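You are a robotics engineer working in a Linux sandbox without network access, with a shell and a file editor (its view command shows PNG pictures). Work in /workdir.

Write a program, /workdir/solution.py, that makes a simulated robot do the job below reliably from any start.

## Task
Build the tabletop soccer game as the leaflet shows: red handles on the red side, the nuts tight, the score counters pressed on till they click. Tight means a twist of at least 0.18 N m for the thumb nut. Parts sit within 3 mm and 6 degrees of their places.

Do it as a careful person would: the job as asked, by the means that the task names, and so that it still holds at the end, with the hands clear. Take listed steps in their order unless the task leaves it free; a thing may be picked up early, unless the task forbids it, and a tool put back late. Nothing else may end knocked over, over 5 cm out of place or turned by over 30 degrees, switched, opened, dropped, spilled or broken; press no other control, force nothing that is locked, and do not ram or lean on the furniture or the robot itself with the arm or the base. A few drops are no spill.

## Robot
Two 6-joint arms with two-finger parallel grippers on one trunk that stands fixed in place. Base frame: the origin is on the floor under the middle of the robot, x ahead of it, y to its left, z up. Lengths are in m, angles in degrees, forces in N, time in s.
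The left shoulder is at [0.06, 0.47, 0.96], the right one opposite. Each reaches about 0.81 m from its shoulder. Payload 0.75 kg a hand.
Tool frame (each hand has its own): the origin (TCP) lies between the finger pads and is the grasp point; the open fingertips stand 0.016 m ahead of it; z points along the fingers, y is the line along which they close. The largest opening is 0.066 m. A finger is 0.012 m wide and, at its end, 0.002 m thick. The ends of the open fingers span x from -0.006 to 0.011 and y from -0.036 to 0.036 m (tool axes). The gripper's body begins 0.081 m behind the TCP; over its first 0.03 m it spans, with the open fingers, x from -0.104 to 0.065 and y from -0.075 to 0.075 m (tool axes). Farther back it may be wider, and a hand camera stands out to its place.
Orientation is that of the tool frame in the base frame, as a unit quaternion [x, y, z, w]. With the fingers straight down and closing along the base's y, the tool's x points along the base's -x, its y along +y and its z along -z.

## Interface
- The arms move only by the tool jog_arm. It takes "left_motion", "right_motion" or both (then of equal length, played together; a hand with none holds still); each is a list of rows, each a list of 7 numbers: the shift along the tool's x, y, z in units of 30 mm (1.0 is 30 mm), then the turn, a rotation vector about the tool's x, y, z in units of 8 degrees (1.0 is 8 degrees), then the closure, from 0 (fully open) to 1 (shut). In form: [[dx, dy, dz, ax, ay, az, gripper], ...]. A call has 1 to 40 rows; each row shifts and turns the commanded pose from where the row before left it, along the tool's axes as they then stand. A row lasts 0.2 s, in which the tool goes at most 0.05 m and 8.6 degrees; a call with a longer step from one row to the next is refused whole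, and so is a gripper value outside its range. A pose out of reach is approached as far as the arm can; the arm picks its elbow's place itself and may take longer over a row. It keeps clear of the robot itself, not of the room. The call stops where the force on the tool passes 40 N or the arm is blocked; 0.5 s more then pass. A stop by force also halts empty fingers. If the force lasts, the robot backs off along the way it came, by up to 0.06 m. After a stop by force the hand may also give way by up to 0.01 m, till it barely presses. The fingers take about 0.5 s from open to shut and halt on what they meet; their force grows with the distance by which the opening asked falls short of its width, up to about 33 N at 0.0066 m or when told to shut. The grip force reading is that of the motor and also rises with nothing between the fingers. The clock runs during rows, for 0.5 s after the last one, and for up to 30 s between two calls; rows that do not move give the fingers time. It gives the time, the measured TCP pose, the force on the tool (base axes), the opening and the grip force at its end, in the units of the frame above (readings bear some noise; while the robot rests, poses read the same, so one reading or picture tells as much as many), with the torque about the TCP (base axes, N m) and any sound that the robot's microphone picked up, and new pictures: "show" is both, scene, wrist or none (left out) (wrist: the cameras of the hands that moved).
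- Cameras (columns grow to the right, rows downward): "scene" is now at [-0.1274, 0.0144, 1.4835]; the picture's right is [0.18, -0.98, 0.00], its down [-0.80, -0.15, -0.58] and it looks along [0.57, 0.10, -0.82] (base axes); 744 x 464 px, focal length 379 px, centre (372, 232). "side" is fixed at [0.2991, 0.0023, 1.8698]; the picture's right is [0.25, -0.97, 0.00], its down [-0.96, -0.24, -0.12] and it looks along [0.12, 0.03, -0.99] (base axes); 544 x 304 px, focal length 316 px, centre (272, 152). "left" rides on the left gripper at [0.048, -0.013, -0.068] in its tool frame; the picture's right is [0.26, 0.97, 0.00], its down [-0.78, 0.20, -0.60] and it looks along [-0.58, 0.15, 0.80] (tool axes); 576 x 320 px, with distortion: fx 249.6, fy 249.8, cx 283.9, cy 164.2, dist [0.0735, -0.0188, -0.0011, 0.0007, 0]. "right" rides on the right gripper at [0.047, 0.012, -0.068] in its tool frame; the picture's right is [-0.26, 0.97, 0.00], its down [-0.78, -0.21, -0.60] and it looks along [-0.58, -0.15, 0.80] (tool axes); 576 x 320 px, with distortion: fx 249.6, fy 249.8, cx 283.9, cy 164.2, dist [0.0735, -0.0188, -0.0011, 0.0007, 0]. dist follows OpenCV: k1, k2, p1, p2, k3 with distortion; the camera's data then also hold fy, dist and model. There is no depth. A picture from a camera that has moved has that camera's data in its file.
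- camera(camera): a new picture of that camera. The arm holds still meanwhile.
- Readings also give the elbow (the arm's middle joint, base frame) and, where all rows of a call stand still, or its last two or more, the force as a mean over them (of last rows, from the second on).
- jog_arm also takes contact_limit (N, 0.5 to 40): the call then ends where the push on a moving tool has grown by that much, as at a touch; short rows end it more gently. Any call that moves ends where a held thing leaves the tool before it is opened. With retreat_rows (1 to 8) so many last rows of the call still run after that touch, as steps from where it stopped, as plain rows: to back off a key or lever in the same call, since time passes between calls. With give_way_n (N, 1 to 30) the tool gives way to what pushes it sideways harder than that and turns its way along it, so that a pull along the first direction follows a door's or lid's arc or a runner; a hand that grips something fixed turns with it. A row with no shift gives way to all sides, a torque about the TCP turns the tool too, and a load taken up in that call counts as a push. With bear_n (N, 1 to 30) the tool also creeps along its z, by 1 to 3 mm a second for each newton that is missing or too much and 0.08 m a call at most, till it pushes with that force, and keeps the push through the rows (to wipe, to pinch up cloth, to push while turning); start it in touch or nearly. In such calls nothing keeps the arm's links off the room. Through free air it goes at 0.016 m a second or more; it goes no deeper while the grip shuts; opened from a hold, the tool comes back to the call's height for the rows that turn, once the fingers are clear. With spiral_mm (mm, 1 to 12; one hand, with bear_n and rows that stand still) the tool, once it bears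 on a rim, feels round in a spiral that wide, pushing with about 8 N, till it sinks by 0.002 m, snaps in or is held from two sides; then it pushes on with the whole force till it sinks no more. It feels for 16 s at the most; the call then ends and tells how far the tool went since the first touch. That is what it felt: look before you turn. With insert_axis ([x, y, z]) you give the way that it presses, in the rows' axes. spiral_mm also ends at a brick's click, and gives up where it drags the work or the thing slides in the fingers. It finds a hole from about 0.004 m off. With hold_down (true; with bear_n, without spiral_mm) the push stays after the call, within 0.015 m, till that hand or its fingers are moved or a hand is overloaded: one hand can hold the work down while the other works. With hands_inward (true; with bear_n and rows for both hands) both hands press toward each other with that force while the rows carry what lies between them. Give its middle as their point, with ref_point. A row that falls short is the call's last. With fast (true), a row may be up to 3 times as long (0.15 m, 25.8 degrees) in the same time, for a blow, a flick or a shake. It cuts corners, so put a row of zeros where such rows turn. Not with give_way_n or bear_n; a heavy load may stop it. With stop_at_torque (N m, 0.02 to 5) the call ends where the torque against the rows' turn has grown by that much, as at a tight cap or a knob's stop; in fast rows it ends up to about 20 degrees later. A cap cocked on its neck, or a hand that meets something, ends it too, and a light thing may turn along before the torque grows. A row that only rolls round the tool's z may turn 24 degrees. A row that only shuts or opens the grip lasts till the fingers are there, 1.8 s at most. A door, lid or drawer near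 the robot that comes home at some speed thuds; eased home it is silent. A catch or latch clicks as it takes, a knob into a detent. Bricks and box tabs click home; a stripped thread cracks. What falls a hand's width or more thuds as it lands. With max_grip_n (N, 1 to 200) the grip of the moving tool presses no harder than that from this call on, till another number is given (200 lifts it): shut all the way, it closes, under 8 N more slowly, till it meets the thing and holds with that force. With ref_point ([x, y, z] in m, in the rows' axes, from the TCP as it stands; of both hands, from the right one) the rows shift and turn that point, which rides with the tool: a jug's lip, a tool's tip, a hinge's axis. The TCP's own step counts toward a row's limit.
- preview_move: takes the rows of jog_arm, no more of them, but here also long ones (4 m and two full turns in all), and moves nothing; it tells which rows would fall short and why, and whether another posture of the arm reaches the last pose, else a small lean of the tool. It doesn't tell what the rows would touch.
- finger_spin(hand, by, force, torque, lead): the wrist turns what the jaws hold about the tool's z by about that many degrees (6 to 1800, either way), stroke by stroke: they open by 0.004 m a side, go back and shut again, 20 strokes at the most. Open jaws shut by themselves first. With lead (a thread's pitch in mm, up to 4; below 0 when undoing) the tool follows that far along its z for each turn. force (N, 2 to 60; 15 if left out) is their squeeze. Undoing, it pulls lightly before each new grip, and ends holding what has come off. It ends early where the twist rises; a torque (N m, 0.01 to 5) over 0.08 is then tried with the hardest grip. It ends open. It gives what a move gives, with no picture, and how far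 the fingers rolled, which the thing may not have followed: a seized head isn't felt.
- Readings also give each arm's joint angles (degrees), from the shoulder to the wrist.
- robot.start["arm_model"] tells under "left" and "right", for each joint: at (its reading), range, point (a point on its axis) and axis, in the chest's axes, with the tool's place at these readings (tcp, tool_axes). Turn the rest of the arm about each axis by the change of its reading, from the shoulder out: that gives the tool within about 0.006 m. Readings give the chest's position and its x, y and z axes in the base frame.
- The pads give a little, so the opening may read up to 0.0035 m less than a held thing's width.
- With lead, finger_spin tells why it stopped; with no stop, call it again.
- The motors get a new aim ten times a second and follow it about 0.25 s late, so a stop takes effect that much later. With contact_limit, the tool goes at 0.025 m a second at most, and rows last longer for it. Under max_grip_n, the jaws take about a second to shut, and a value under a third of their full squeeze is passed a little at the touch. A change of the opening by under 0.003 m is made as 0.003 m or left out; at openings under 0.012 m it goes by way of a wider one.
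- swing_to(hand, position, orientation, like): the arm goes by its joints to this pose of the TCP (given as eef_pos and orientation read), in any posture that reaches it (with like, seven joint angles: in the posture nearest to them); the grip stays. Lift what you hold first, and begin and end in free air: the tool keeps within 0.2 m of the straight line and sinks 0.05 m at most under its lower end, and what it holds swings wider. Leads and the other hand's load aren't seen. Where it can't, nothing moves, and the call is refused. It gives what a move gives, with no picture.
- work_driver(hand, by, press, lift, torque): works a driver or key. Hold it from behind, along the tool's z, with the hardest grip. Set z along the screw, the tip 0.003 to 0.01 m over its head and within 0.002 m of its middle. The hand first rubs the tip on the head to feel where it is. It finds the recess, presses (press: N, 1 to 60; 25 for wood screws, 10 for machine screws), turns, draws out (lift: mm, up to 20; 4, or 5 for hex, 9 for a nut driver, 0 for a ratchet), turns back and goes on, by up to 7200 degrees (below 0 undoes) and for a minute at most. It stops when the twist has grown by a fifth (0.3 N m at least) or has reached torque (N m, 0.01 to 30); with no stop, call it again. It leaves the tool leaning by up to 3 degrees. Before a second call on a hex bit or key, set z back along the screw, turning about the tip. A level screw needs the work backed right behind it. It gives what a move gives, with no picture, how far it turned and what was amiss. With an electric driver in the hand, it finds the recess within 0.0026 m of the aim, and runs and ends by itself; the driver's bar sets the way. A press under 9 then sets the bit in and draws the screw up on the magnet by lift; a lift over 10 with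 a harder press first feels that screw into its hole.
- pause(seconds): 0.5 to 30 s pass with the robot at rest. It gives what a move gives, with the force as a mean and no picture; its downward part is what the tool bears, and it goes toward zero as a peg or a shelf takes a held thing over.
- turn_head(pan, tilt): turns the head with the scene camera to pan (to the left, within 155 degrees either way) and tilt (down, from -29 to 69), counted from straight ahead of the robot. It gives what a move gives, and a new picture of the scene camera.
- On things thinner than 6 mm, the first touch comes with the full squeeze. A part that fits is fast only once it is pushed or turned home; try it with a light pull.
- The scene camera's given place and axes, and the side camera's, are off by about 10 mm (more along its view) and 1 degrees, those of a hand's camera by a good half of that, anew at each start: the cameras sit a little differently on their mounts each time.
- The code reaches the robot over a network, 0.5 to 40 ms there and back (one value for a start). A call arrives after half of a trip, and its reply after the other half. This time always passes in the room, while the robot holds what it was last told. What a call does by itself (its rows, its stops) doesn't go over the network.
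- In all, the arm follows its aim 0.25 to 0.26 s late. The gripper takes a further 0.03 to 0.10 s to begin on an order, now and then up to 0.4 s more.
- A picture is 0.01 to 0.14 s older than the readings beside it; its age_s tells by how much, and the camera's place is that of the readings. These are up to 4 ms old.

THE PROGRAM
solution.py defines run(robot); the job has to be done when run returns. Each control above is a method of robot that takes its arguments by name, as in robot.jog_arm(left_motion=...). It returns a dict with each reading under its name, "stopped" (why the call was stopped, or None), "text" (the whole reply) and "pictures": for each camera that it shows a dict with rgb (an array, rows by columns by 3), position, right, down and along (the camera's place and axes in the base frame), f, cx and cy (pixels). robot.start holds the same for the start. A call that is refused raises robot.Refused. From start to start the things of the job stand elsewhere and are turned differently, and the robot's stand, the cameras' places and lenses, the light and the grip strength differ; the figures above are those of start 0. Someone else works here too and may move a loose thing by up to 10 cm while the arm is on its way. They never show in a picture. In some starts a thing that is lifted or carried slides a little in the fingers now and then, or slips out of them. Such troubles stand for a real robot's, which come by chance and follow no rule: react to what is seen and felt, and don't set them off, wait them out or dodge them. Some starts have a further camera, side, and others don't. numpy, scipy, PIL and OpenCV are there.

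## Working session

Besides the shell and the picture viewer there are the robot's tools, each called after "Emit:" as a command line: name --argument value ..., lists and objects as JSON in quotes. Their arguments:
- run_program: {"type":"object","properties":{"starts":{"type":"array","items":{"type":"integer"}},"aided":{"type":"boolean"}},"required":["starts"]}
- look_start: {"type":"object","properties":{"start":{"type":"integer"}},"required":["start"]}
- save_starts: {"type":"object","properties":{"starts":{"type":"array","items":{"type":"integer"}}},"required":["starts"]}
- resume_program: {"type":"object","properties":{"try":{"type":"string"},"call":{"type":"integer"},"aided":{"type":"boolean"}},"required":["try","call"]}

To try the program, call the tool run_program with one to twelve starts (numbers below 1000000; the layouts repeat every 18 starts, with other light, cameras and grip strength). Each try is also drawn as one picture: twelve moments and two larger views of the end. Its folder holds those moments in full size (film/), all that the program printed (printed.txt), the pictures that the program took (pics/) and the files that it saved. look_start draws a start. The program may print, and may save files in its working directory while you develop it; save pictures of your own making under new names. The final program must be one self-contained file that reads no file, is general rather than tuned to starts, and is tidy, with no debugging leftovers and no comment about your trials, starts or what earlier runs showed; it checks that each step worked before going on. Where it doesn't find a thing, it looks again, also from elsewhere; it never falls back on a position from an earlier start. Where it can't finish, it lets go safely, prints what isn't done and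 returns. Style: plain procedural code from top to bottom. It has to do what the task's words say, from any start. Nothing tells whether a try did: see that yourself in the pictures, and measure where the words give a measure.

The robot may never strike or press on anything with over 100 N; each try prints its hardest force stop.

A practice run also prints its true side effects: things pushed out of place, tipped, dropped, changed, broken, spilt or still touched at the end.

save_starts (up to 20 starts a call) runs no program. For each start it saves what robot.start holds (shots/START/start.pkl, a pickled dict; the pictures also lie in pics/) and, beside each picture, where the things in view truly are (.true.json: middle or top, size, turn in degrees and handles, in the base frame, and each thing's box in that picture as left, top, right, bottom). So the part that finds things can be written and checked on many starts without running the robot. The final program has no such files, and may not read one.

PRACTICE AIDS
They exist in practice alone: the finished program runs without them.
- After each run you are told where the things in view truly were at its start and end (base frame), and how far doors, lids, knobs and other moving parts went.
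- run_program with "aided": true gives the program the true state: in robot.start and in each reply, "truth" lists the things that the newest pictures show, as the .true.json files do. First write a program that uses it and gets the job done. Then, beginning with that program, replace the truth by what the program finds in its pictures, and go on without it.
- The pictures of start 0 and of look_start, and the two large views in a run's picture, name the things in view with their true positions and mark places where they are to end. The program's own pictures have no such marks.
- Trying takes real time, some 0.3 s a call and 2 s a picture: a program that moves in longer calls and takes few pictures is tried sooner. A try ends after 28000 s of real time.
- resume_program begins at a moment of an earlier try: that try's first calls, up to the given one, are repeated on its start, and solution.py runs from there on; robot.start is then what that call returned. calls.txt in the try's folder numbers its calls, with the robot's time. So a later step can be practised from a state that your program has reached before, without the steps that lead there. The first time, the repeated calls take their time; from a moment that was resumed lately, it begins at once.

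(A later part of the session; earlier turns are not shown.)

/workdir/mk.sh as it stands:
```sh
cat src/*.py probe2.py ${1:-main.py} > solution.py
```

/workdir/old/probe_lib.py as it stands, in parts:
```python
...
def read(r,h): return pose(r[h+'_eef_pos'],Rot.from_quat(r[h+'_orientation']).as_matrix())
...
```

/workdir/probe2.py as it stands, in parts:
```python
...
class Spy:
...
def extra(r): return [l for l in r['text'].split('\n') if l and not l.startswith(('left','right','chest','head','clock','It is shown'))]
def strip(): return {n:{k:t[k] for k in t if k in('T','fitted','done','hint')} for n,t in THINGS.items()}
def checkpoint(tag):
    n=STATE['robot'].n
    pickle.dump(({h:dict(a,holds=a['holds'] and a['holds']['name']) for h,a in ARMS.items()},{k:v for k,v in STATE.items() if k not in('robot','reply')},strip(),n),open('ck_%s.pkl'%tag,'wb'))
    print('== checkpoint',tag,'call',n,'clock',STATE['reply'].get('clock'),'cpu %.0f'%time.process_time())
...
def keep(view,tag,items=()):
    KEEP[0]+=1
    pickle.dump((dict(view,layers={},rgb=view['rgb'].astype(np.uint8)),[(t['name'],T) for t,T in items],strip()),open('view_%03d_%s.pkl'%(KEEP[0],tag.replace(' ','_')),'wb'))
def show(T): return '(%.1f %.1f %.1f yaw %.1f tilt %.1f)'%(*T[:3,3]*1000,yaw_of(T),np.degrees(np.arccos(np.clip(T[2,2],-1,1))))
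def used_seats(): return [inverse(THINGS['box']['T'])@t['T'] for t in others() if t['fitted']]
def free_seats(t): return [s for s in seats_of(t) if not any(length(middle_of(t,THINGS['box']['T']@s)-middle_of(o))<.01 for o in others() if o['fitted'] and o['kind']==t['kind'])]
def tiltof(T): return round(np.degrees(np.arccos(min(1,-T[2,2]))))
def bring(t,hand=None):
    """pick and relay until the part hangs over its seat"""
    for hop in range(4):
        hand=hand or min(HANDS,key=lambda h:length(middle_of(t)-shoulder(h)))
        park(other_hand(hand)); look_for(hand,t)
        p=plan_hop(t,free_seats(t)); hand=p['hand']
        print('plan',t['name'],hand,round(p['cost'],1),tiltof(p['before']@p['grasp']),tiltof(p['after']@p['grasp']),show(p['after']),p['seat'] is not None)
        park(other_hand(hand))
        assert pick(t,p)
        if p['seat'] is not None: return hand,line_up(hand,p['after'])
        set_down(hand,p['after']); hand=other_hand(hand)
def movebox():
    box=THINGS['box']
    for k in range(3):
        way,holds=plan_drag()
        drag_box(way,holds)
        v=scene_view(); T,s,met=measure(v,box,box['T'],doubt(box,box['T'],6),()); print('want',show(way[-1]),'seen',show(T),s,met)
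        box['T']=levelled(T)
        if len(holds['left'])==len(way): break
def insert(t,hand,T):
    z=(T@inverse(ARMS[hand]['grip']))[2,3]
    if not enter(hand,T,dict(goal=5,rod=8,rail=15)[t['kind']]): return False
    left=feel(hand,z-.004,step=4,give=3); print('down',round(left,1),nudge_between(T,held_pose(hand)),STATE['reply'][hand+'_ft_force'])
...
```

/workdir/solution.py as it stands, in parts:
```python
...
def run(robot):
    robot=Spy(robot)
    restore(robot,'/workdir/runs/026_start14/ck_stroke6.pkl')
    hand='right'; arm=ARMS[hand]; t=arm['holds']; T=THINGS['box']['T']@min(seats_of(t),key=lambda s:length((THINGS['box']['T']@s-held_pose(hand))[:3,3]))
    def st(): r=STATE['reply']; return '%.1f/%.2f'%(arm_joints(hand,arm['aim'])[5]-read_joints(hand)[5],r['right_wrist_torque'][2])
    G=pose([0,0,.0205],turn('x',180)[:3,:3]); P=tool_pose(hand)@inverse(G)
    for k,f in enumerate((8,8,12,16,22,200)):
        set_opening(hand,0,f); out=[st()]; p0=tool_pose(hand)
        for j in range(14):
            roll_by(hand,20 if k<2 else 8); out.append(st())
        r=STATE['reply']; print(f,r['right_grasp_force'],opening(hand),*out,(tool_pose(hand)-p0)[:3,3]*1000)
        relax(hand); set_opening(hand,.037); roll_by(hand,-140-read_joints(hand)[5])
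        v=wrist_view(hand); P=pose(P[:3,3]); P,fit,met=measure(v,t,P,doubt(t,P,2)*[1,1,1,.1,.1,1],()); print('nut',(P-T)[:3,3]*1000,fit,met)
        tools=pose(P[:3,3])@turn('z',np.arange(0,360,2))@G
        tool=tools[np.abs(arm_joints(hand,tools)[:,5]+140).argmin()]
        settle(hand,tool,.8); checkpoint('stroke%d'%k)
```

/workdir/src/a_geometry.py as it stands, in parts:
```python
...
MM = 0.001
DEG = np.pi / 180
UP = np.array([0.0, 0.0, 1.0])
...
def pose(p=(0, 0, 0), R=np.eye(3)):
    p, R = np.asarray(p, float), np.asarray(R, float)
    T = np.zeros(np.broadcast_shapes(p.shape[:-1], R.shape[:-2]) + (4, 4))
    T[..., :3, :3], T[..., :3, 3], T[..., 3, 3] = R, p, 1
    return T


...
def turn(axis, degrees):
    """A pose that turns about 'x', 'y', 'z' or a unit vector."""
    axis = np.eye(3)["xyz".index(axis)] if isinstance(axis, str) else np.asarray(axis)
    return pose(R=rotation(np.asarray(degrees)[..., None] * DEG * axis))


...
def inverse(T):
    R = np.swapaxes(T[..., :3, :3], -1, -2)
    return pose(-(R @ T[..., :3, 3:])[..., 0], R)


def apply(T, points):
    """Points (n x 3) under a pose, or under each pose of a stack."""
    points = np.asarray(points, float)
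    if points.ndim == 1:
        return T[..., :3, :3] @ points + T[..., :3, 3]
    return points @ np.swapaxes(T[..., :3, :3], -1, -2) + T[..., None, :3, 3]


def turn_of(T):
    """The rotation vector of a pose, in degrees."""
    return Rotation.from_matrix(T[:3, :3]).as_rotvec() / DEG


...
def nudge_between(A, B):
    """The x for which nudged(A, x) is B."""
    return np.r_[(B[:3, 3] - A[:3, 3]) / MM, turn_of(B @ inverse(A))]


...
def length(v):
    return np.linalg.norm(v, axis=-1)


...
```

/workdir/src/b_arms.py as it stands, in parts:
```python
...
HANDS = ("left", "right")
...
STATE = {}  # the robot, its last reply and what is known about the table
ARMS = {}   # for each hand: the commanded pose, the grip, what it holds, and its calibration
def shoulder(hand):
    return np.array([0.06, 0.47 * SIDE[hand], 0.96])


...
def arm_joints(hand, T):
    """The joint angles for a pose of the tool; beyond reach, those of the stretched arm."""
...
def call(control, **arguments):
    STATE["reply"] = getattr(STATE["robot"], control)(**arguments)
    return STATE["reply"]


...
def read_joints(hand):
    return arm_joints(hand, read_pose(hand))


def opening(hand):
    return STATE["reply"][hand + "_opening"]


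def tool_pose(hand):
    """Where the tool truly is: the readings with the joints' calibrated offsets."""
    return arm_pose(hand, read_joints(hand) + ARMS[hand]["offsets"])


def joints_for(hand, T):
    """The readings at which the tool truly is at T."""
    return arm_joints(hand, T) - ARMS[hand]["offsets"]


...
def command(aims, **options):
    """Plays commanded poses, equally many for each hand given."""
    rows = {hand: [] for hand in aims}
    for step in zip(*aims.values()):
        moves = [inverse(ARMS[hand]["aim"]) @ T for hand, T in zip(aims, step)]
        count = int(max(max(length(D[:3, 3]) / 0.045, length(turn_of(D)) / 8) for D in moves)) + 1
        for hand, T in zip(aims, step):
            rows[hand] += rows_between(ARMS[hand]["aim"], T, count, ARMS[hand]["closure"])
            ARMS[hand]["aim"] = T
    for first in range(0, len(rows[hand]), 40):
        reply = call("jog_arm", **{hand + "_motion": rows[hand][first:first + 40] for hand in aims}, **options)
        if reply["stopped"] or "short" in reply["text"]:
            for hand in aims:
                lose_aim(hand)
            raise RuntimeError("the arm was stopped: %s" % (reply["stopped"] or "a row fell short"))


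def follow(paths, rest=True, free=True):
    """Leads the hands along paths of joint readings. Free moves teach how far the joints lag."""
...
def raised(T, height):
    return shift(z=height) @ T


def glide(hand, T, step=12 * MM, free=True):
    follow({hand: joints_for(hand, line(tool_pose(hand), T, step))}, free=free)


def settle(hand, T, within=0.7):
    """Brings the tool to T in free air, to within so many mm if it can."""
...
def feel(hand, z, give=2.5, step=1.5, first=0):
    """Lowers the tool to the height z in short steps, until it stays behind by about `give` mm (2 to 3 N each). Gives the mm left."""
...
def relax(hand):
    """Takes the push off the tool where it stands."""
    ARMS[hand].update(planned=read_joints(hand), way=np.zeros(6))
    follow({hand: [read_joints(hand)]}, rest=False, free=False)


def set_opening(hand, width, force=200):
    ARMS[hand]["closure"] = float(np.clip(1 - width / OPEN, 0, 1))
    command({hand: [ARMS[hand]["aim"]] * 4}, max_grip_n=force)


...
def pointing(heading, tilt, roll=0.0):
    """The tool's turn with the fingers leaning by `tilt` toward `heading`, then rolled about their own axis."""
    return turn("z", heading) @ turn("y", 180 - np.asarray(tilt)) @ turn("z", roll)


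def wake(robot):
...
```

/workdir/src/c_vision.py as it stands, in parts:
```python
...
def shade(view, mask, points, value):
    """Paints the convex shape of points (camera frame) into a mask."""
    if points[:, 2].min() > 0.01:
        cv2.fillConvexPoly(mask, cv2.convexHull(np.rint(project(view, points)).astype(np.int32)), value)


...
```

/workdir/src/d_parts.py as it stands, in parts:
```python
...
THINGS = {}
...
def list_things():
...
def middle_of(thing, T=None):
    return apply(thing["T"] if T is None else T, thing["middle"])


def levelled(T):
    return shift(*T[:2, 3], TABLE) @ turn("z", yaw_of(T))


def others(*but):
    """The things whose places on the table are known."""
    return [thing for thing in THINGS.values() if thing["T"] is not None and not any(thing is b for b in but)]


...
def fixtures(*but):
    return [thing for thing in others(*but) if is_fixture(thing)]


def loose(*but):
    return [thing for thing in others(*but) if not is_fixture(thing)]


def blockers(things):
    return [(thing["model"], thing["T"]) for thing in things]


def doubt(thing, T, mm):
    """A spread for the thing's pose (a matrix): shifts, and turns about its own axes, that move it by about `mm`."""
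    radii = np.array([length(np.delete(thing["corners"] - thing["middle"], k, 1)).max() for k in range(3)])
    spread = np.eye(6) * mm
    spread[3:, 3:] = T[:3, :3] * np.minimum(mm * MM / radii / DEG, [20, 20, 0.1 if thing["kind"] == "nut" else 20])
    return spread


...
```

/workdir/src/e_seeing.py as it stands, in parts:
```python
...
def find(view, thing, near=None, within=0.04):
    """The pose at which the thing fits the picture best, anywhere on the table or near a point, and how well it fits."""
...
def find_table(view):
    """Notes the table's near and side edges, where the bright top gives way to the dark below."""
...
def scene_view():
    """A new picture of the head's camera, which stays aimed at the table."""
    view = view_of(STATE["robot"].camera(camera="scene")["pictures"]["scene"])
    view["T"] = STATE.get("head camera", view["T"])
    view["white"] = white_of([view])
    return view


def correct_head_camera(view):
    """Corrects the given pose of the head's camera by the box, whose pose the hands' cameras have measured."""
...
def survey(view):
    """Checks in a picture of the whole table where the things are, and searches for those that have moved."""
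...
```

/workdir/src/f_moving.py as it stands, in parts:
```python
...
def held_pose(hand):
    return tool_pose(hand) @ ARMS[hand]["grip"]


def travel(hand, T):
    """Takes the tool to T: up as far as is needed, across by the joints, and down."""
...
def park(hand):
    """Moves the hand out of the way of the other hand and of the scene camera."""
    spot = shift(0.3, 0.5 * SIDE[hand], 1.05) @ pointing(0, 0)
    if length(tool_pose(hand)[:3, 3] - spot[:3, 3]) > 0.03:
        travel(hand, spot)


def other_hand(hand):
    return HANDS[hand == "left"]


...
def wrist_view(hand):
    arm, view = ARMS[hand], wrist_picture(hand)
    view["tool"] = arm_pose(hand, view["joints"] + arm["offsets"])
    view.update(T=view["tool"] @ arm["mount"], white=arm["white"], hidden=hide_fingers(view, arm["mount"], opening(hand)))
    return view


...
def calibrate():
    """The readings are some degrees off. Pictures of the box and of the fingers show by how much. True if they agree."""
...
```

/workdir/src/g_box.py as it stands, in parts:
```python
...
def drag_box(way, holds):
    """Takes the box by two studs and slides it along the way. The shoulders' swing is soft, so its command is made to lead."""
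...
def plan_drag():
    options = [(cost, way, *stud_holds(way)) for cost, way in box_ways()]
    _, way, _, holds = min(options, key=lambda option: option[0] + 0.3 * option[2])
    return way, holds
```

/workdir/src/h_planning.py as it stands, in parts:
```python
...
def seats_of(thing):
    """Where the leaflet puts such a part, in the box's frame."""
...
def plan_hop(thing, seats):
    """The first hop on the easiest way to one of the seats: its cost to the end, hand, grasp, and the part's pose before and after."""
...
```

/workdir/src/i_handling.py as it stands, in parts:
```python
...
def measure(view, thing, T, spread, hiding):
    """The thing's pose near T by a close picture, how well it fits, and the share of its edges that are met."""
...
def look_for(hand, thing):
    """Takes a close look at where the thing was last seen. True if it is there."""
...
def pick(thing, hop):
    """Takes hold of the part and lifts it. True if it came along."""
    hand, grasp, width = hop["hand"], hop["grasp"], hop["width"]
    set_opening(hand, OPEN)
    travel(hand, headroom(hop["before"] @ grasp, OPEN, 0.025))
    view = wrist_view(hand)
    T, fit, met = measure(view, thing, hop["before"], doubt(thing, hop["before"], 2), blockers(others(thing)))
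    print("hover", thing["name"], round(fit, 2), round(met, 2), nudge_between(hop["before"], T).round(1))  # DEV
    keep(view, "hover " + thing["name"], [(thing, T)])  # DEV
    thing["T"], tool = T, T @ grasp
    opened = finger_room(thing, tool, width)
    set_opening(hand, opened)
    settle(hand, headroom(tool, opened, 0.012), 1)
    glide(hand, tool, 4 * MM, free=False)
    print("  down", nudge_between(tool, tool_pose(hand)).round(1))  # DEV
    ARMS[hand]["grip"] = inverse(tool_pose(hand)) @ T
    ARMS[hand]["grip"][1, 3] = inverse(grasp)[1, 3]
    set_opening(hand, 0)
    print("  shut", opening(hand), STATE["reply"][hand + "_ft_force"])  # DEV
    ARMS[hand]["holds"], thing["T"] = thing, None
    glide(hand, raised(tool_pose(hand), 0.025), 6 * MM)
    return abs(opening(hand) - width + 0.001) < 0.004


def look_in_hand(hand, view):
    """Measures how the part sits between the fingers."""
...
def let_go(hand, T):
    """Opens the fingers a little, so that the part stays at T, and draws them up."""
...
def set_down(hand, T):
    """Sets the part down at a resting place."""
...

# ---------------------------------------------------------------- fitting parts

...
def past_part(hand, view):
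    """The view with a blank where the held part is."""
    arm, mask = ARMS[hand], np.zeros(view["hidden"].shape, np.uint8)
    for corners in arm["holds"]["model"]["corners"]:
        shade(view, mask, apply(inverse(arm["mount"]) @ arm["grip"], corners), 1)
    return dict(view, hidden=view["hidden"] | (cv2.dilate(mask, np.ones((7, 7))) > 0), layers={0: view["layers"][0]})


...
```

View /workdir/v/v.png

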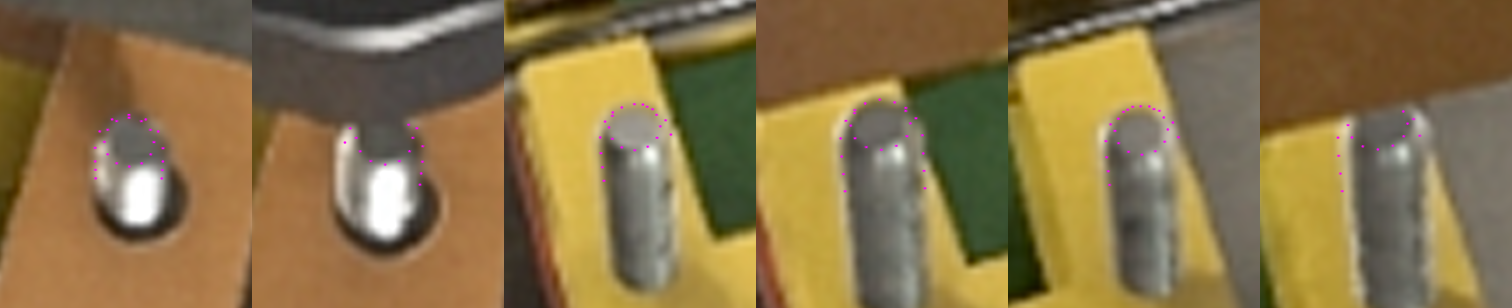

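```bash
cd /workdir && python3 - <<'E'
s=open('src/i_handling.py').read()
a=s.index('# ---------------------------------------------------------------- fitting parts')
open('src/i_handling.py','w').write(s[:a].rstrip()+'\n')
def sub(p,a,b):
    s=open(p).read(); assert a in s,(p,a); open(p,'w').write(s.replace(a,b))
sub('src/d_parts.py','''def blockers(things):''','''def place_box(T):
    """Notes a new pose of the box, and of all that is fitted to it."""
    THINGS["box"]["T"] = T
    for thing in THINGS.values():
        if thing["fitted"]:
            thing["T"] = T @ thing["seat"]


def blockers(things):''')
sub('src/b_arms.py','''def set_opening(''','''def roll(hand, degrees):
    """Turns the wrist alone."""
    arm = ARMS[hand]
    command({hand: [arm["aim"] @ turn("z", angle) for angle in np.linspace(0, degrees, int(abs(degrees) / 90) + 2)[1:]]})
    arm["planned"] = arm["planned"] + [0, 0, 0, 0, 0, degrees]


def set_opening(''')
sub('src/b_arms.py','''        count = int(max(max(length(D[:3, 3]) / 0.045, length(turn_of(D)) / 8) for D in moves)) + 1
''','''        only_roll = all(length(D[:3, 3]) + length(D[:2, 2]) < 1e-9 for D in moves)
        count = int(max(max(length(D[:3, 3]) / 0.045, length(turn_of(D)) / (16 if only_roll else 8)) for D in moves)) + 1
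''')
E
cat > src/j_fitting.py <<'E'


# ---------------------------------------------------------------- fitting parts

ENTRY = dict(goal=58 * MM, rod=16 * MM, rail=21 * MM, nut=9 * MM, counter=7 * MM)  # height over the seat at the first touch
RAIL_HOLES = np.array([[125, 0, 0], [-125, 0, 0]]) * MM
TIGHT = 0.32  # N m as the wrist reads it, friction included


def past_part(hand, view):
    """The view with a blank where the held part is."""
    arm, mask = ARMS[hand], np.zeros(view["hidden"].shape, np.uint8)
    for corners in arm["holds"]["model"]["corners"]:
        shade(view, mask, apply(inverse(arm["mount"]) @ arm["grip"], corners), 1)
    return dict(view, hidden=view["hidden"] | (cv2.dilate(mask, np.ones((7, 7))) > 0), layers={0: view["layers"][0]})


def sight(hand, seat, mm):
    """Measures the held part and the box in one picture; the box may be `mm` off. Gives the pose of the seat."""
    arm, box, view = ARMS[hand], THINGS["box"], wrist_view(hand)
    look_in_hand(hand, view)
    thing, view = arm["holds"], past_part(hand, view)
    T, fit, met = measure(view, box, box["T"], np.diag([mm, mm, 0.5 * mm, 0.15 * mm, 0.15 * mm, 0.3 * mm]), blockers(fixtures(box)))
    print("  box", round(fit, 2), round(met, 2), nudge_between(box["T"] @ seat, T @ seat).round(1))  # DEV
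    place_box(T)
    shown = [(thing, view["tool"] @ arm["grip"]), (box, T)]  # DEV
    if thing["kind"] == "counter":
        goal = THINGS[thing["name"].replace("counter", "goal")]
        G, fit, met = measure(view, goal, goal["T"], np.diag([1, 1, 0.5, 0.2, 0.2, 0.5]) * mm / 2, blockers(fixtures(goal)))
        print("  goal", round(fit, 2), round(met, 2), nudge_between(goal["T"], G).round(1))  # DEV
        goal.update(T=G, seat=inverse(T) @ G)
        shown[1] = (goal, G)  # DEV
        T = G @ inverse(seats_of(goal)[0])
    keep(view, "sight " + thing["name"], shown)  # DEV
    return T @ seat


def tool_for(hand, T):
    """The tool's pose that puts the held part at T."""
    return T @ inverse(ARMS[hand]["grip"])


def line_up(hand, seat):
    """Holds the part over its seat and measures both. Gives the pose of the seat."""
    entry = ENTRY[ARMS[hand]["holds"]["kind"]]
    place_box(levelled(THINGS["box"]["T"]))
    travel(hand, tool_for(hand, raised(THINGS["box"]["T"] @ seat, entry + 0.045)))
    glide(hand, tool_for(hand, raised(sight(hand, seat, 3), entry + 0.02)))
    return sight(hand, seat, 1.5)


def enter(hand, seat, depth, play, lead=np.zeros(3)):
    """Lowers the part's point `lead` by `depth` mm into its seat, where it has so many mm of play in x and y.
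    Where it stands up on the rim, it is tried again beside the spots that failed. Gives the pose of the seat."""
    T, entry = line_up(hand, seat), ENTRY[ARMS[hand]["holds"]["kind"]]
    spots = np.mgrid[-4:4.1:0.25, -4:4.1:0.25, :1].reshape(3, -1).T
    hope, stray = np.exp(-length(spots) / 0.6), np.zeros(3)
    for _ in range(30):
        spot = spots[cv2.GaussianBlur(hope.reshape(33, 33), (0, 0), 2.5).argmax()]
        rim = tool_for(hand, raised(T @ pose((spot - stray) * MM), entry))
        settle(hand, raised(rim, 3 * MM), 0.8)
        feel(hand, rim[2, 3] - (depth + 2.5) * MM, first=4)
        wanted = inverse(T) @ held_pose(hand)
        T = sight(hand, seat, 1)
        landed = (apply(inverse(T) @ held_pose(hand), lead) - lead) / MM
        print("  try", spot[:2], "landed", landed.round(1), "under rim %.1f" % (entry / MM - landed[2]), nudge_between(T, held_pose(hand))[3:].round(1))  # DEV
        if landed[2] < entry / MM - depth:
            return T
        hope *= 1 - 0.85 * np.exp(-0.5 * np.square((spots - landed)[:, :2] / play).sum(1))
        stray[:2] += 0.3 * ((apply(wanted, lead) - lead) / MM - spot)[:2]
        relax(hand)
        glide(hand, raised(tool_pose(hand), 3 * MM))
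    raise RuntimeError("it doesn't go in")


def push_home(hand, T):
    """Lowers a part that has entered its seat as far as it goes, and lets go of it."""
    left = feel(hand, tool_for(hand, T)[2, 3] - 5 * MM, give=3.5, step=3)
    print("  home", round(left - 5, 1), nudge_between(T, held_pose(hand)).round(1))  # DEV
    let_go(hand, T)


def fit_goal(hand, seat):
    push_home(hand, enter(hand, seat, 4.5, (0.45, 0.9)))


def fit_rod(hand, seat):
    push_home(hand, enter(hand, seat, 7, (2, 9)))


def fit_rail(hand, seat):
    """The hole between the fingers goes over its stud first. Then the far end is lowered, at one angle after another."""
    def tipped(lift, aside=0.0):
        return pose(RAIL_HOLES[0]) @ turn("z", aside / 250 / DEG) @ turn("y", lift / 250 / DEG) @ pose(-RAIL_HOLES[0])

    T = enter(hand, seat @ tipped(12), 4.5, (0.8, 0.8), RAIL_HOLES[0]) @ inverse(tipped(12))
    for aside in (0, 1.2, -1.2, 0, 2.4, -2.4, 1.2, -1.2, 0, 3.6, -3.6, 2.4, -2.4, 4.8, -4.8):
        drift = (apply(held_pose(hand), RAIL_HOLES[0]) - apply(T, RAIL_HOLES[0])) * [0.5, 0.5, 0]
        for lift in (11, -1):
            glide(hand, tool_for(hand, pose(drift) @ raised(T, ENTRY["rail"] - 7 * MM) @ tipped(lift, aside)), free=False)
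        T = sight(hand, seat, 1)
        heights = apply(inverse(T) @ held_pose(hand), RAIL_HOLES)[:, 2]
        print("  far end", aside, apply(inverse(T) @ held_pose(hand), RAIL_HOLES).ravel() / MM)  # DEV
        if heights.max() < ENTRY["rail"] - 3.5 * MM:
            return push_home(hand, T)
    raise RuntimeError("the far end doesn't go over its stud")


def nut_grasp(hand, T, wrist):
    """The upright grasp on the nut at T at which the wrist's roll is nearest to this angle."""
    tools = pose(T[:3, 3] + UP * 20.5 * MM) @ pointing(np.arange(0, 360, 2.0), 0)
    return tools[np.abs(arm_joints(hand, tools)[:, 5] - wrist).argmin()]


def twist(hand):
    return STATE["reply"][hand + "_wrist_torque"][2]


def fit_nut(hand, seat):
    arm, nut = ARMS[hand], ARMS[hand]["holds"]
    T = enter(hand, seat, 3.2, (0.6, 0.6))
    roll(hand, 150 - read_joints(hand)[5])
    P = pose(held_pose(hand)[:3, 3])
    arm["holds"] = None
    for stroke in range(14):
        relax(hand)
        set_opening(hand, 0.038)
        roll(hand, -145 - read_joints(hand)[5])
        view = wrist_view(hand)
        P, fit, met = measure(view, nut, P, np.diag([2, 2, 1, 0.5, 0.5, 0.01]), ())
        keep(view, "spin", [(nut, P)])  # DEV
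        P = pose(P[:3, 3])
        print("  nut", round(fit, 2), round(met, 2), (P - T)[:3, 3] / MM, "tool", (tool_pose(hand) - P)[:3, 3] / MM)  # DEV
        settle(hand, nut_grasp(hand, P, -145), 0.7)
        if P[2, 3] - T[2, 3] < 0.6 * MM:
            checkpoint("tighten")  # DEV
            set_opening(hand, 0)
            trace = []
            for _ in range(12):
                roll(hand, 1.5)
                trace.append(twist(hand))
                if twist(hand) > TIGHT:
                    break
            print("  tighten", trace)  # DEV
            if twist(hand) > TIGHT:
                break
        set_opening(hand, 0, 5)
        follow({hand: [joints_for(hand, raised(tool_pose(hand), -1.5 * MM))]}, rest=False, free=False)
        roll(hand, 150 - read_joints(hand)[5])
        print("    stroke", STATE["reply"][hand + "_grasp_force"], opening(hand), STATE["reply"][hand + "_ft_force"], twist(hand), (tool_pose(hand) - P)[:3, 3] / MM)  # DEV
    arm["holds"] = nut
    let_go(hand, P)


def fit_counter(hand, seat):
    T = enter(hand, seat, 2, (0.6, 0.6))
    checkpoint("counter_in")  # DEV
    for give in (5, 8, 11):
        feel(hand, tool_for(hand, T)[2, 3] - 12 * MM, give=give)
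        T = sight(hand, seat, 1)
        print("  pressed", nudge_between(T, held_pose(hand)), STATE["reply"][hand + "_ft_force"])  # DEV
        if (held_pose(hand) - T)[2, 3] < MM:
            break
    let_go(hand, T)


FITTERS = dict(goal=fit_goal, rod=fit_rod, rail=fit_rail, nut=fit_nut, counter=fit_counter)
E
python3 - <<'E'
s=open('/workdir/probe2.py').read()
s=s[:s.index('def used_seats')].replace("('T','fitted','done','hint')","('T','fitted','seat','done','hint')")+'''def free_seats(t): return [s for s in seats_of(t) if not any(length(middle_of(t,THINGS['box']['T']@s)-middle_of(o))<.01 for o in others() if o['fitted'] and o['kind']==t['kind'])]
def tiltof(T): return round(np.degrees(np.arccos(min(1,-T[2,2]))))
def bring(t,hand=None):
    """pick and relay until the part is in the hand that fits it"""
    for hop in range(4):
        hand=hand or min(HANDS,key=lambda h:length(middle_of(t)-shoulder(h)))
        park(other_hand(hand)); look_for(hand,t)
        p=plan_hop(t,free_seats(t)); hand=p['hand']
        print('plan',t['name'],hand,round(p['cost'],1),tiltof(p['before']@p['grasp']),tiltof(p['after']@p['grasp']),show(p['after']),p['seat'] is not None)
        park(other_hand(hand))
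        assert pick(t,p)
        if p['seat'] is not None: return hand,inverse(THINGS['box']['T'])@p['after']
        set_down(hand,p['after']); hand=other_hand(hand)
def do(t):
    hand,seat=bring(t); FITTERS[t['kind']](hand,seat); t.update(fitted=True,seat=seat); checkpoint(t['name'].replace(' ','_'))
def movebox():
    box=THINGS['box']
    for k in range(3):
        way,holds=plan_drag()
        drag_box(way,holds)
        v=scene_view(); T,s,met=measure(v,box,box['T'],doubt(box,box['T'],6),()); print('want',show(way[-1]),'seen',show(T),s,met)
        box['T']=levelled(T)
        if len(holds['left'])==len(way): break
'''
open('/workdir/probe2.py','w').write(s)
E
cat > m_x.py <<'E'
def run(robot):
    robot=Spy(robot)
    wake(robot); list_things()
    STATE['front']=.4
    for h in HANDS: park(h)
    call('turn_head',pan=5,tilt=50)
    v=scene_view(); find_table(v); box=THINGS['box']; box['T'],s=find(v,box); print(show(box['T']),s)
    print(calibrate(),show(box['T']))
    correct_head_camera(v); find_table(v); survey(v)
    checkpoint('cal')
    movebox(); checkpoint('box')
    for n in ('blue goal','red goal','red keeper rod','blue keeper rod','red striker rod','blue striker rod','rail 1','rail 2'): do(THINGS[n])
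    do(min((t for t in loose() if t['kind']=='nut'),key=lambda t:length(middle_of(t)-shoulder('right'))))
    do(THINGS['blue counter'])
E
sh mk.sh m_x.py
```

```text
(no output)
```

Emit:
run_program --starts '[14]'

```text
start 14: the program crashed; ended at 1215 s after 657 calls; force stops 0; side effects: none; picture: runs/028_start14/film.png
truly, at the start (base frame, m): soccer game box middle [0.445, 0.08, 0.784], turned -90.0 degrees; red keeper rod middle [0.413, 0.375, 0.787], turned -99.0 degrees; blue striker rod middle [0.43, 0.48, 0.787], turned -99.0 degrees; red striker rod middle [0.404, 0.32, 0.787], turned -99.0 degrees; blue keeper rod middle [0.421, 0.426, 0.787], turned -99.0 degrees; red goal middle [0.533, -0.221, 0.783], turned -18.0 degrees; top rail middle [0.435, -0.298, 0.762], turned 0.0 degrees; blue goal middle [0.429, -0.226, 0.783], turned 99.0 degrees; top rail middle [0.435, -0.352, 0.762], turned 0.0 degrees; red score counter middle [0.351, -0.126, 0.756], turned 101.0 degrees; thumb nut middle [0.57, -0.147, 0.755], turned -90.0 degrees; thumb nut middle [0.51, -0.147, 0.755], turned -90.0 degrees; blue score counter middle [0.291, -0.231, 0.756], turned -7.0 degrees; thumb nut middle [0.61, -0.303, 0.749], turned -121.0 degrees; thumb nut middle [0.335, -0.195, 0.755], turned -98.0 degrees; soccer parts board middle [0.435, -0.25, 0.748], turned -90.0 degrees
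truly, at the end (base frame, m): soccer game box middle [0.334, 0.079, 0.784], turned -90.0 degrees; red keeper rod middle [0.316, 0.177, 0.785], turned -91.0 degrees; blue striker rod middle [0.358, 0.11, 0.785], turned 90.0 degrees; red striker rod middle [0.315, 0.048, 0.785], turned -90.0 degrees; blue keeper rod middle [0.358, -0.018, 0.785], turned 90.0 degrees; red goal middle [0.335, 0.223, 0.785], turned -91.0 degrees; top rail middle [0.416, 0.078, 0.814], turned 90.0 degrees; blue goal middle [0.333, -0.064, 0.785], turned 90.0 degrees; top rail middle [0.254, 0.08, 0.814], turned 90.0 degrees; red score counter middle [0.351, -0.126, 0.756], turned 102.0 degrees; thumb nut middle [0.57, -0.147, 0.755], turned -90.0 degrees; thumb nut middle [0.51, -0.147, 0.755], turned -90.0 degrees; blue score counter middle [0.291, -0.231, 0.756], turned 14.0 degrees; thumb nut middle [0.61, -0.303, 0.749], turned -121.0 degrees; thumb nut middle [0.252, -0.045, 0.827], turned 67.0 degrees; soccer parts board middle [0.435, -0.25, 0.748], turned -90.0 degrees
 0.44 -0.74 19.17]
  nut 0.72 0.73 [-0.34 -2.65 -0.4 ] tool [ 1.03  0.6  20.41]
== checkpoint tighten call 593 clock 1126.8 cpu 149
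  tighten [0.01, 0.01, 0.04, 0.03, 0.08, 0.02, 0.01, 0.0, 0.07, 0.0, 0.07, 0.07]
    stroke 6.8 0.0262 [0.2, 0.0, 1.0] 0.06 [ 0.68 -2.21 20.41]
  nut 0.74 0.77 [-0.31 -4.95 -1.22] tool [ 1.54  0.7  22.16]
== checkpoint tighten call 617 clock 1157.3 cpu 150
  tighten [0.05, 0.02, 0.06, 0.05, 0.03, 0.07, 0.04, 0.07, 0.05, 0.05, 0.02, 0.04]
    stroke 4.8 0.0264 [-0.6, 0.4, 2.8] 0.05 [ 1.04  0.24 18.79]
  nut 0.74 0.73 [-0.22 -5.03 -1.85] tool [ 1.65  0.26 19.55]
== checkpoint tighten call 641 clock 1188.4 cpu 150
  tighten [0.19, 0.24, 0.25, 0.25, 0.29, 0.28, 0.34]
== checkpoint nut_1 call 652 clock 1199.8 cpu 151
look blue counter [(np.float32(0.58), np.float64(0.71)), (np.float32(0.57), np.float64(0.69))] [-1.5  3.  -1.   5.9 10.4  2.8] (309.0 -232.5 755.6 yaw -126.9 tilt 89.1)
plan blue counter right 4.6 39 50 (306.4 -239.4 749.0 yaw -30.6 tilt 0.0) False
Traceback (most recent call last):
  File "solution.py", line 1722, in run
    do(THINGS['blue counter'])
    ~~^^^^^^^^^^^^^^^^^^^^^^^^
  File "solution.py", line 1700, in do
    hand,seat=bring(t); FITTERS[t['kind']](hand,seat); t.update(fitted=True,seat=seat); checkpoint(t['name'].replace(' ','_'))
              ~~~~~^^^
  File "solution.py", line 1696, in bring
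    assert pick(t,p)
           ~~~~^^^^^
  File "solution.py", line 1436, in pick
    travel(hand, headroom(hop["before"] @ grasp, OPEN, 0.025))
    ~~~~~~^^^^^^^^^^^^^^^^^^^^^^^^^^^^^^^^^^^^^^^^^^^^^^^^^^^^
  File "solution.py", line 1019, in travel
    follow({hand: np.vstack([joints_for(hand, line(here, A, 0.02)), across - arm["offsets"], joints_for(hand, line(B, T, 0.02))])})
    ~~~~~~^^^^^^^^^^^^^^^^^^^^^^^^^^^^^^^^^^^^^^^^^^^^^^^^^^^^^^^^^^^^^^^^^^^^^^^^^^^^^^^^^^^^^^^^^^^^^^^^^^^^^^^^^^^^^^^^^^^^^^^^^
  File "solution.py", line 275, in follow
    command({hand: commands_for(hand, path, rest) for hand, path in paths.items()})
    ~~~~~~~^^^^^^^^^^^^^^^^^^^^^^^^^^^^^^^^^^^^^^^^^^^^^^^^^^^^^^^^^^^^^^^^^^^^^^^^
  File "solution.py", line 266, in command
    raise RuntimeError("the arm was stopped: %s" % (reply["stopped"] or "a row fell short"))
RuntimeError: the arm was stopped: a row fell short
```

```bash
cd /workdir && grep -v '^    feel\|^  in hand\|^  down\|^  shut\|^hover' runs/028_start14/printed.txt | cut -c1-150 | head -150
```

```text
(464.1 80.8 742.8 yaw -90.0 tilt 2.7) 0.6311408
True (447.2 81.6 740.0 yaw -89.6 tilt 0.0)
== checkpoint cal call 40 clock 137.8 cpu 35
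want (335.0 90.0 740.0 yaw -90.0 tilt 0.0) seen (335.8 88.3 741.2 yaw -90.7 tilt 0.1) 0.6832117 0.7896613190730838
== checkpoint box call 90 clock 229.6 cpu 40
look blue goal [(np.float32(0.88), np.float64(0.81)), (np.float32(0.86), np.float64(0.82))] [-0.6  2.3  0.1  0.9 -0.7  1.1] (429.9 -205.8 747.5 yaw -8
plan blue goal right 0.0 1 0 (334.3 -36.7 750.0 yaw -90.7 tilt 0.0) True
  box 0.86 0.99 [ 0.9 -0.3  0.3 -0.1  0.  -0. ]
  box 0.86 0.99 [-0.1  0.  -0.2  0.  -0.   0. ]
  box 0.84 0.95 [ 0.1  0.1  0.1 -0.  -0.  -0. ]
  try [0. 0.] landed [ 0.   0.3 49.9] under rim 8.1 [ 0.5 -0.1 -0. ]
  home -0.8 [ 0.3  0.5 -0.5  0.9 -0.5  0.1]
== checkpoint blue_goal call 141 clock 307.6 cpu 52
look red goal [(np.float32(0.87), np.float64(0.86)), (np.float32(0.87), np.float64(0.82))] [-4.8  1.2 -2.7  1.2  5.2 -5.1] (555.5 -224.9 747.2 yaw 162
plan red goal right 2.5 0 0 (335.7 -11.9 750.3 yaw 89.3 tilt 0.0) False
  set down 4.0
look red goal [(np.float32(0.73), np.float64(0.75)), (np.float32(0.77), np.float64(0.54))] [ 1.2 -2.9  0.8 -1.1 -0.4 -0.3] (336.9 -14.8 751.2 yaw 88.9
plan red goal left 0.0 1 0 (338.6 213.1 749.8 yaw 89.3 tilt 0.1) True
  box 0.84 0.94 [-0.1 -0.4 -0.8 -0.2  0.   0. ]
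  box 0.85 0.97 [-0.3 -0.  -0.  -0.1 -0.  -0. ]
  box 0.76 0.92 [ 0.3 -0.1 -0.2 -0.1 -0.  -0.1]
  try [0. 0.] landed [ 0.5 -0.3 50.6] under rim 7.4 [ 0.8 -0.3  0.4]
  home 1.2 [ 0.7  0.5  0.9  0.8 -0.4  0.4]
== checkpoint red_goal call 219 clock 450.2 cpu 68
look red keeper rod [(np.float32(0.56), np.float64(0.69)), (np.float32(0.57), np.float64(0.7))] [-3.3 -2.2  1.8  2.6 -0.2  0.6] (432.7 372.4 796.7 yaw
plan red keeper rod left 0.1 9 0 (338.1 182.9 795.2 yaw -90.8 tilt 0.4) True
  box 0.8 0.94 [-0.2 -0.1  0.3 -0.   0.1  0.1]
  box 0.78 0.93 [ 0.   0.1 -0.1 -0.1  0.1 -0. ]
  box 0.74 0.95 [-0.1  0.   0.  -0.   0.  -0. ]
  try [0. 0.] landed [0.4 0.5 5.7] under rim 10.3 [ 0.1 -0.7 -0. ]
  home 0.3 [ 0.8 -0.8  0.6 -0.  -0.7 -0. ]
== checkpoint red_keeper_rod call 252 clock 507.7 cpu 77
look blue keeper rod [(np.float32(0.6), np.float64(0.74)), (np.float32(0.6), np.float64(0.72))] [-3.7 -4.3  3.4 -8.5  2.1  0.1] (440.9 426.9 797.5 yaw
plan blue keeper rod left 0.3 15 10 (335.3 -7.4 796.6 yaw 89.2 tilt 0.2) True
  box 0.81 0.9 [ 1.2  0.7  1.  -0.2  0.4 -0. ]
  box 0.82 0.96 [-0.1 -0.4  0.  -0.1 -0.  -0. ]
  box 0.82 0.91 [-0.3  0.   0.2  0.  -0.  -0. ]
  try [0. 0.] landed [-0.9 -1.6  8. ] under rim 8.0 [-0.1  0.8  0.5]
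  home 1.7 [ 2.1 -1.3  1.9 -0.1  0.7  0.6]
== checkpoint blue_keeper_rod call 288 clock 571.9 cpu 88
look red striker rod [(np.float32(0.54), np.float64(0.69)), (np.float32(0.55), np.float64(0.67))] [-0.5 -2.9 -1.2 18.  -2.5 -0.4] (424.5 318.8 797.7 y
plan red striker rod left 0.2 12 0 (336.8 55.7 796.9 yaw -90.8 tilt 0.4) True
  box 0.75 0.89 [ 0.5 -2.7  0.7 -0.2  0.2  0. ]
  box 0.78 0.94 [ 0.   0.  -0.1  0.   0.   0. ]
  box 0.75 0.91 [ 0.  -0.2 -0.1  0.  -0.  -0. ]
  try [0. 0.] landed [-0.5  0.4  7. ] under rim 9.0 [-0.3 -0.8 -0.2]
  home 0.7 [ 1.3 -0.6  0.7 -0.6 -1.1 -0.3]
== checkpoint red_striker_rod call 323 clock 634.5 cpu 97
look blue striker rod [(np.float32(0.56), np.float64(0.69)), (np.float32(0.57), np.float64(0.68))] [-4.8 -4.2  4.1 -9.1  1.5 -0.3] (448.9 480.2 797.6 
plan blue striker rod left 0.2 12 0 (337.9 116.7 796.4 yaw 89.2 tilt 0.2) True
  box 0.74 0.91 [ 0.6 -0.   0.2 -0.1  0.3 -0.1]
  box 0.75 0.9 [ 0.3 -0.1  0.2 -0.  -0.  -0. ]
  box 0.71 0.86 [-0.2 -0.2  0.1 -0.  -0.  -0. ]
  try [0. 0.] landed [ 0.7 -0.1  7.2] under rim 8.8 [ 0.1  1.2 -0.1]
  home 2.0 [ 0.2  0.6  2.  -0.2  0.9 -0. ]
== checkpoint blue_striker_rod call 359 clock 703.9 cpu 110
look rail 1 [(np.float32(0.63), np.float64(0.8)), (np.float32(0.63), np.float64(0.78))] [-1.6  8.1  5.8 15.9  0.3  1. ] (440.7 -350.8 756.7 yaw 0.6 ti
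plan rail 1 right 3.1 1 0 (522.0 -215.8 749.4 yaw -0.9 tilt 0.0) False
  set down 3.1
look rail 1 [(np.float32(0.67), np.float64(0.92)), (np.float32(0.67), np.float64(0.92))] [ 0.9  0.5  0.9 -0.9  1.2 -0.3] (522.9 -215.3 750.3 yaw -1.2 
plan rail 1 right 0.1 14 15 (257.0 85.5 808.9 yaw -90.9 tilt 0.3) True
  box 0.7 0.87 [-0.3  0.9  0.6  0.1  0.   0.2]
  box 0.73 0.88 [-0.1 -0.2  0.  -0.  -0.  -0. ]
  box 0.64 0.81 [-0.  -0.1 -0.1 -0.1  0.  -0.1]
  try [0. 0.] landed [-0.7  1.3 14. ] under rim 7.0 [-0.3 -0.1 -0.2]
  box 0.66 0.76 [-0.2 -0.2 -0.2  0.   0.   0.1]
  far end 0 [ 125.49    1.5    15.43 -124.51    1.2    15.96]
  home -0.3 [1.4 0.9 0.7 0.4 0.1 0.1]
== checkpoint rail_1 call 431 clock 844.2 cpu 123
look rail 2 [(np.float32(0.54), np.float64(0.96)), (np.float32(0.54), np.float64(0.96))] [  -2.3    4.7    5.8   -3.1   -8.9 -179. ] (439.7 -296.8 755
plan rail 2 right 0.8 15 15 (418.0 83.9 808.2 yaw -90.7 tilt 0.0) True
  box 0.66 0.86 [ 0.3 -0.7 -0.1  0.   0.1 -0. ]
  box 0.63 0.85 [-0.3  0.1 -0.  -0.  -0.   0. ]
  box 0.64 0.77 [ 0.2 -0.2 -0.   0.  -0.  -0. ]
  try [0. 0.] landed [-0.8 -0.4 13.9] under rim 7.1 [-0.5  0.4  0.5]
  box 0.66 0.81 [-0.3 -0.1  0.   0.  -0.  -0. ]
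  far end 0 [ 124.73    1.44   13.66 -125.26    2.42   11.79]
  home -0.2 [ 2.1  0.2 -0.4 -0.1 -0.2 -0. ]
== checkpoint rail_2 call 470 clock 912.9 cpu 134
look nut 1 [(np.float32(0.77), np.float64(0.86)), (np.float32(0.78), np.float64(0.97))] [  4.1   0.4  -3.4  12.9 -18.6 104.1] (338.4 -193.7 745.1 yaw 
plan nut 1 right 0.0 2 0 (254.4 -40.1 820.0 yaw -30.7 tilt 0.0) True
  box 0.75 0.87 [0.9 0.3 1.3 0.1 0.3 0.1]
  box 0.72 0.87 [-0.3 -0.2 -0.4 -0.  -0.1 -0. ]
  box 0.71 0.89 [ 0.1  0.  -0.3 -0.  -0.   0. ]
  try [0. 0.] landed [ 2.1 -1.8  6.9] under rim 2.1 [-0.4  0.3 -0.3]
  box 0.7 0.89 [-0.5  0.2  0.1  0.  -0.1 -0. ]
  try [0. 0.] landed [-0.2 -1.5  6.9] under rim 2.1 [0.1 0.4 0.1]
  box 0.71 0.87 [ 0.  -0.2 -0.2 -0.  -0.   0. ]
  try [0. 0.] landed [-1.4  1.4  4.1] under rim 4.9 [-1.1 -1.4 -0.2]
  nut 0.76 0.76 [-0.49 -0.38  3.26] tool [ 0.64  0.33 21.06]
    stroke 3.8 0.0259 [2.8, 2.3, 4.4] 0.05 [ 0.55  0.35 18.88]
  nut 0.77 0.82 [-0.58 -0.89  2.58] tool [ 0.83  1.56 20.47]
    stroke 3.7 0.0259 [-0.5, -1.9, 1.0] 0.06 [ 0.66  0.66 20.26]
  nut 0.77 0.82 [-0.5  -1.35  1.89] tool [-0.    0.8  21.22]
    stroke 5.2 0.0259 [-0.7, -3.2, 5.4] 0.05 [ 0.63 -0.35 19.77]
  nut 0.75 0.84 [-0.47 -1.42  1.17] tool [ 0.59 -0.09 20.8 ]
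    stroke 3.6 0.0262 [2.5, 1.9, 5.0] 0.04 [ 0.54  0.59 19.56]
  nut 0.75 0.82 [-0.34 -1.63  0.33] tool [ 0.58  1.92 21.93]
== checkpoint tighten call 570 clock 1097.4 cpu 149
  tighten [0.06, 0.04, 0.04, 0.02, 0.03, 0.02, 0.07, 0.02, 0.04, 0.03, 0.04, 0.02]
    stroke 4.6 0.0262 [1.4, -0.3, 5.1] 0.02 [ 0.44 -0.74 19.17]
  nut 0.72 0.73 [-0.34 -2.65 -0.4 ] tool [ 1.03  0.6  20.41]
== checkpoint tighten call 593 clock 1126.8 cpu 149
  tighten [0.01, 0.01, 0.04, 0.03, 0.08, 0.02, 0.01, 0.0, 0.07, 0.0, 0.07, 0.07]
    stroke 6.8 0.0262 [0.2, 0.0, 1.0] 0.06 [ 0.68 -2.21 20.41]
  nut 0.74 0.77 [-0.31 -4.95 -1.22] tool [ 1.54  0.7  22.16]
== checkpoint tighten call 617 clock 1157.3 cpu 150
  tighten [0.05, 0.02, 0.06, 0.05, 0.03, 0.07, 0.04, 0.07, 0.05, 0.05, 0.02, 0.04]
    stroke 4.8 0.0264 [-0.6, 0.4, 2.8] 0.05 [ 1.04  0.24 18.79]
  nut 0.74 0.73 [-0.22 -5.03 -1.85] tool [ 1.65  0.26 19.55]
== checkpoint tighten call 641 clock 1188.4 cpu 150
  tighten [0.19, 0.24, 0.25, 0.25, 0.29, 0.28, 0.34]
== checkpoint nut_1 call 652 clock 1199.8 cpu 151
look blue counter [(np.float32(0.58), np.float64(0.71)), (np.float32(0.57), np.float64(0.69))] [-1.5  3.  -1.   5.9 10.4  2.8] (309.0 -232.5 755.6 yaw
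plan blue counter right 4.6 39 50 (306.4 -239.4 749.0 yaw -30.6 tilt 0.0) False
Traceback (most recent call last):
  File "solution.py", line 1722, in run
    do(THINGS['blue counter'])
    ~~^^^^^^^^^^^^^^^^^^^^^^^^
  File "solution.py", line 1700, in do
    hand,seat=bring(t); FITTERS[t['kind']](hand,seat); t.update(fitted=True,seat=seat); checkpoint(t['name'].replace(' ','_'))
              ~~~~~^^^
  File "solution.py", line 1696, in bring
    assert pick(t,p)
           ~~~~^^^^^
  File "solution.py", line 1436, in pick
    travel(hand, headroom(hop["before"] @ grasp, OPEN, 0.025))
    ~~~~~~^^^^^^^^^^^^^^^^^^^^^^^^^^^^^^^^^^^^^^^^^^^^^^^^^^^^
  File "solution.py", line 1019, in travel
    follow({hand: np.vstack([joints_for(hand, line(here, A, 0.02)), across - arm["offsets"], joints_for(hand, line(B, T, 0.02))])})
    ~~~~~~^^^^^^^^^^^^^^^^^^^^^^^^^^^^^^^^^^^^^^^^^^^^^^^^^^^^^^^^^^^^^^^^^^^^^^^^^^^^^^^^^^^^^^^^^^^^^^^^^^^^^^^^^^^^^^^^^^^^^^^^^
  File "solution.py", line 275, in follow
    command({hand: commands_for(hand, path, rest) for hand, path in paths.items()})
    ~~~~~~~^^^^^^^^^^^^^^^^^^^^^^^^^^^^^^^^^^^^^^^^^^^^^^^^^^^^^^^^^^^^^^^^^^^^^^^^
  File "solution.py", line 266, in command
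    raise RuntimeError("the arm was stopped: %s" % (reply["stopped"] or "a row fell short"))
RuntimeError: the arm was stopped: a row fell short
```

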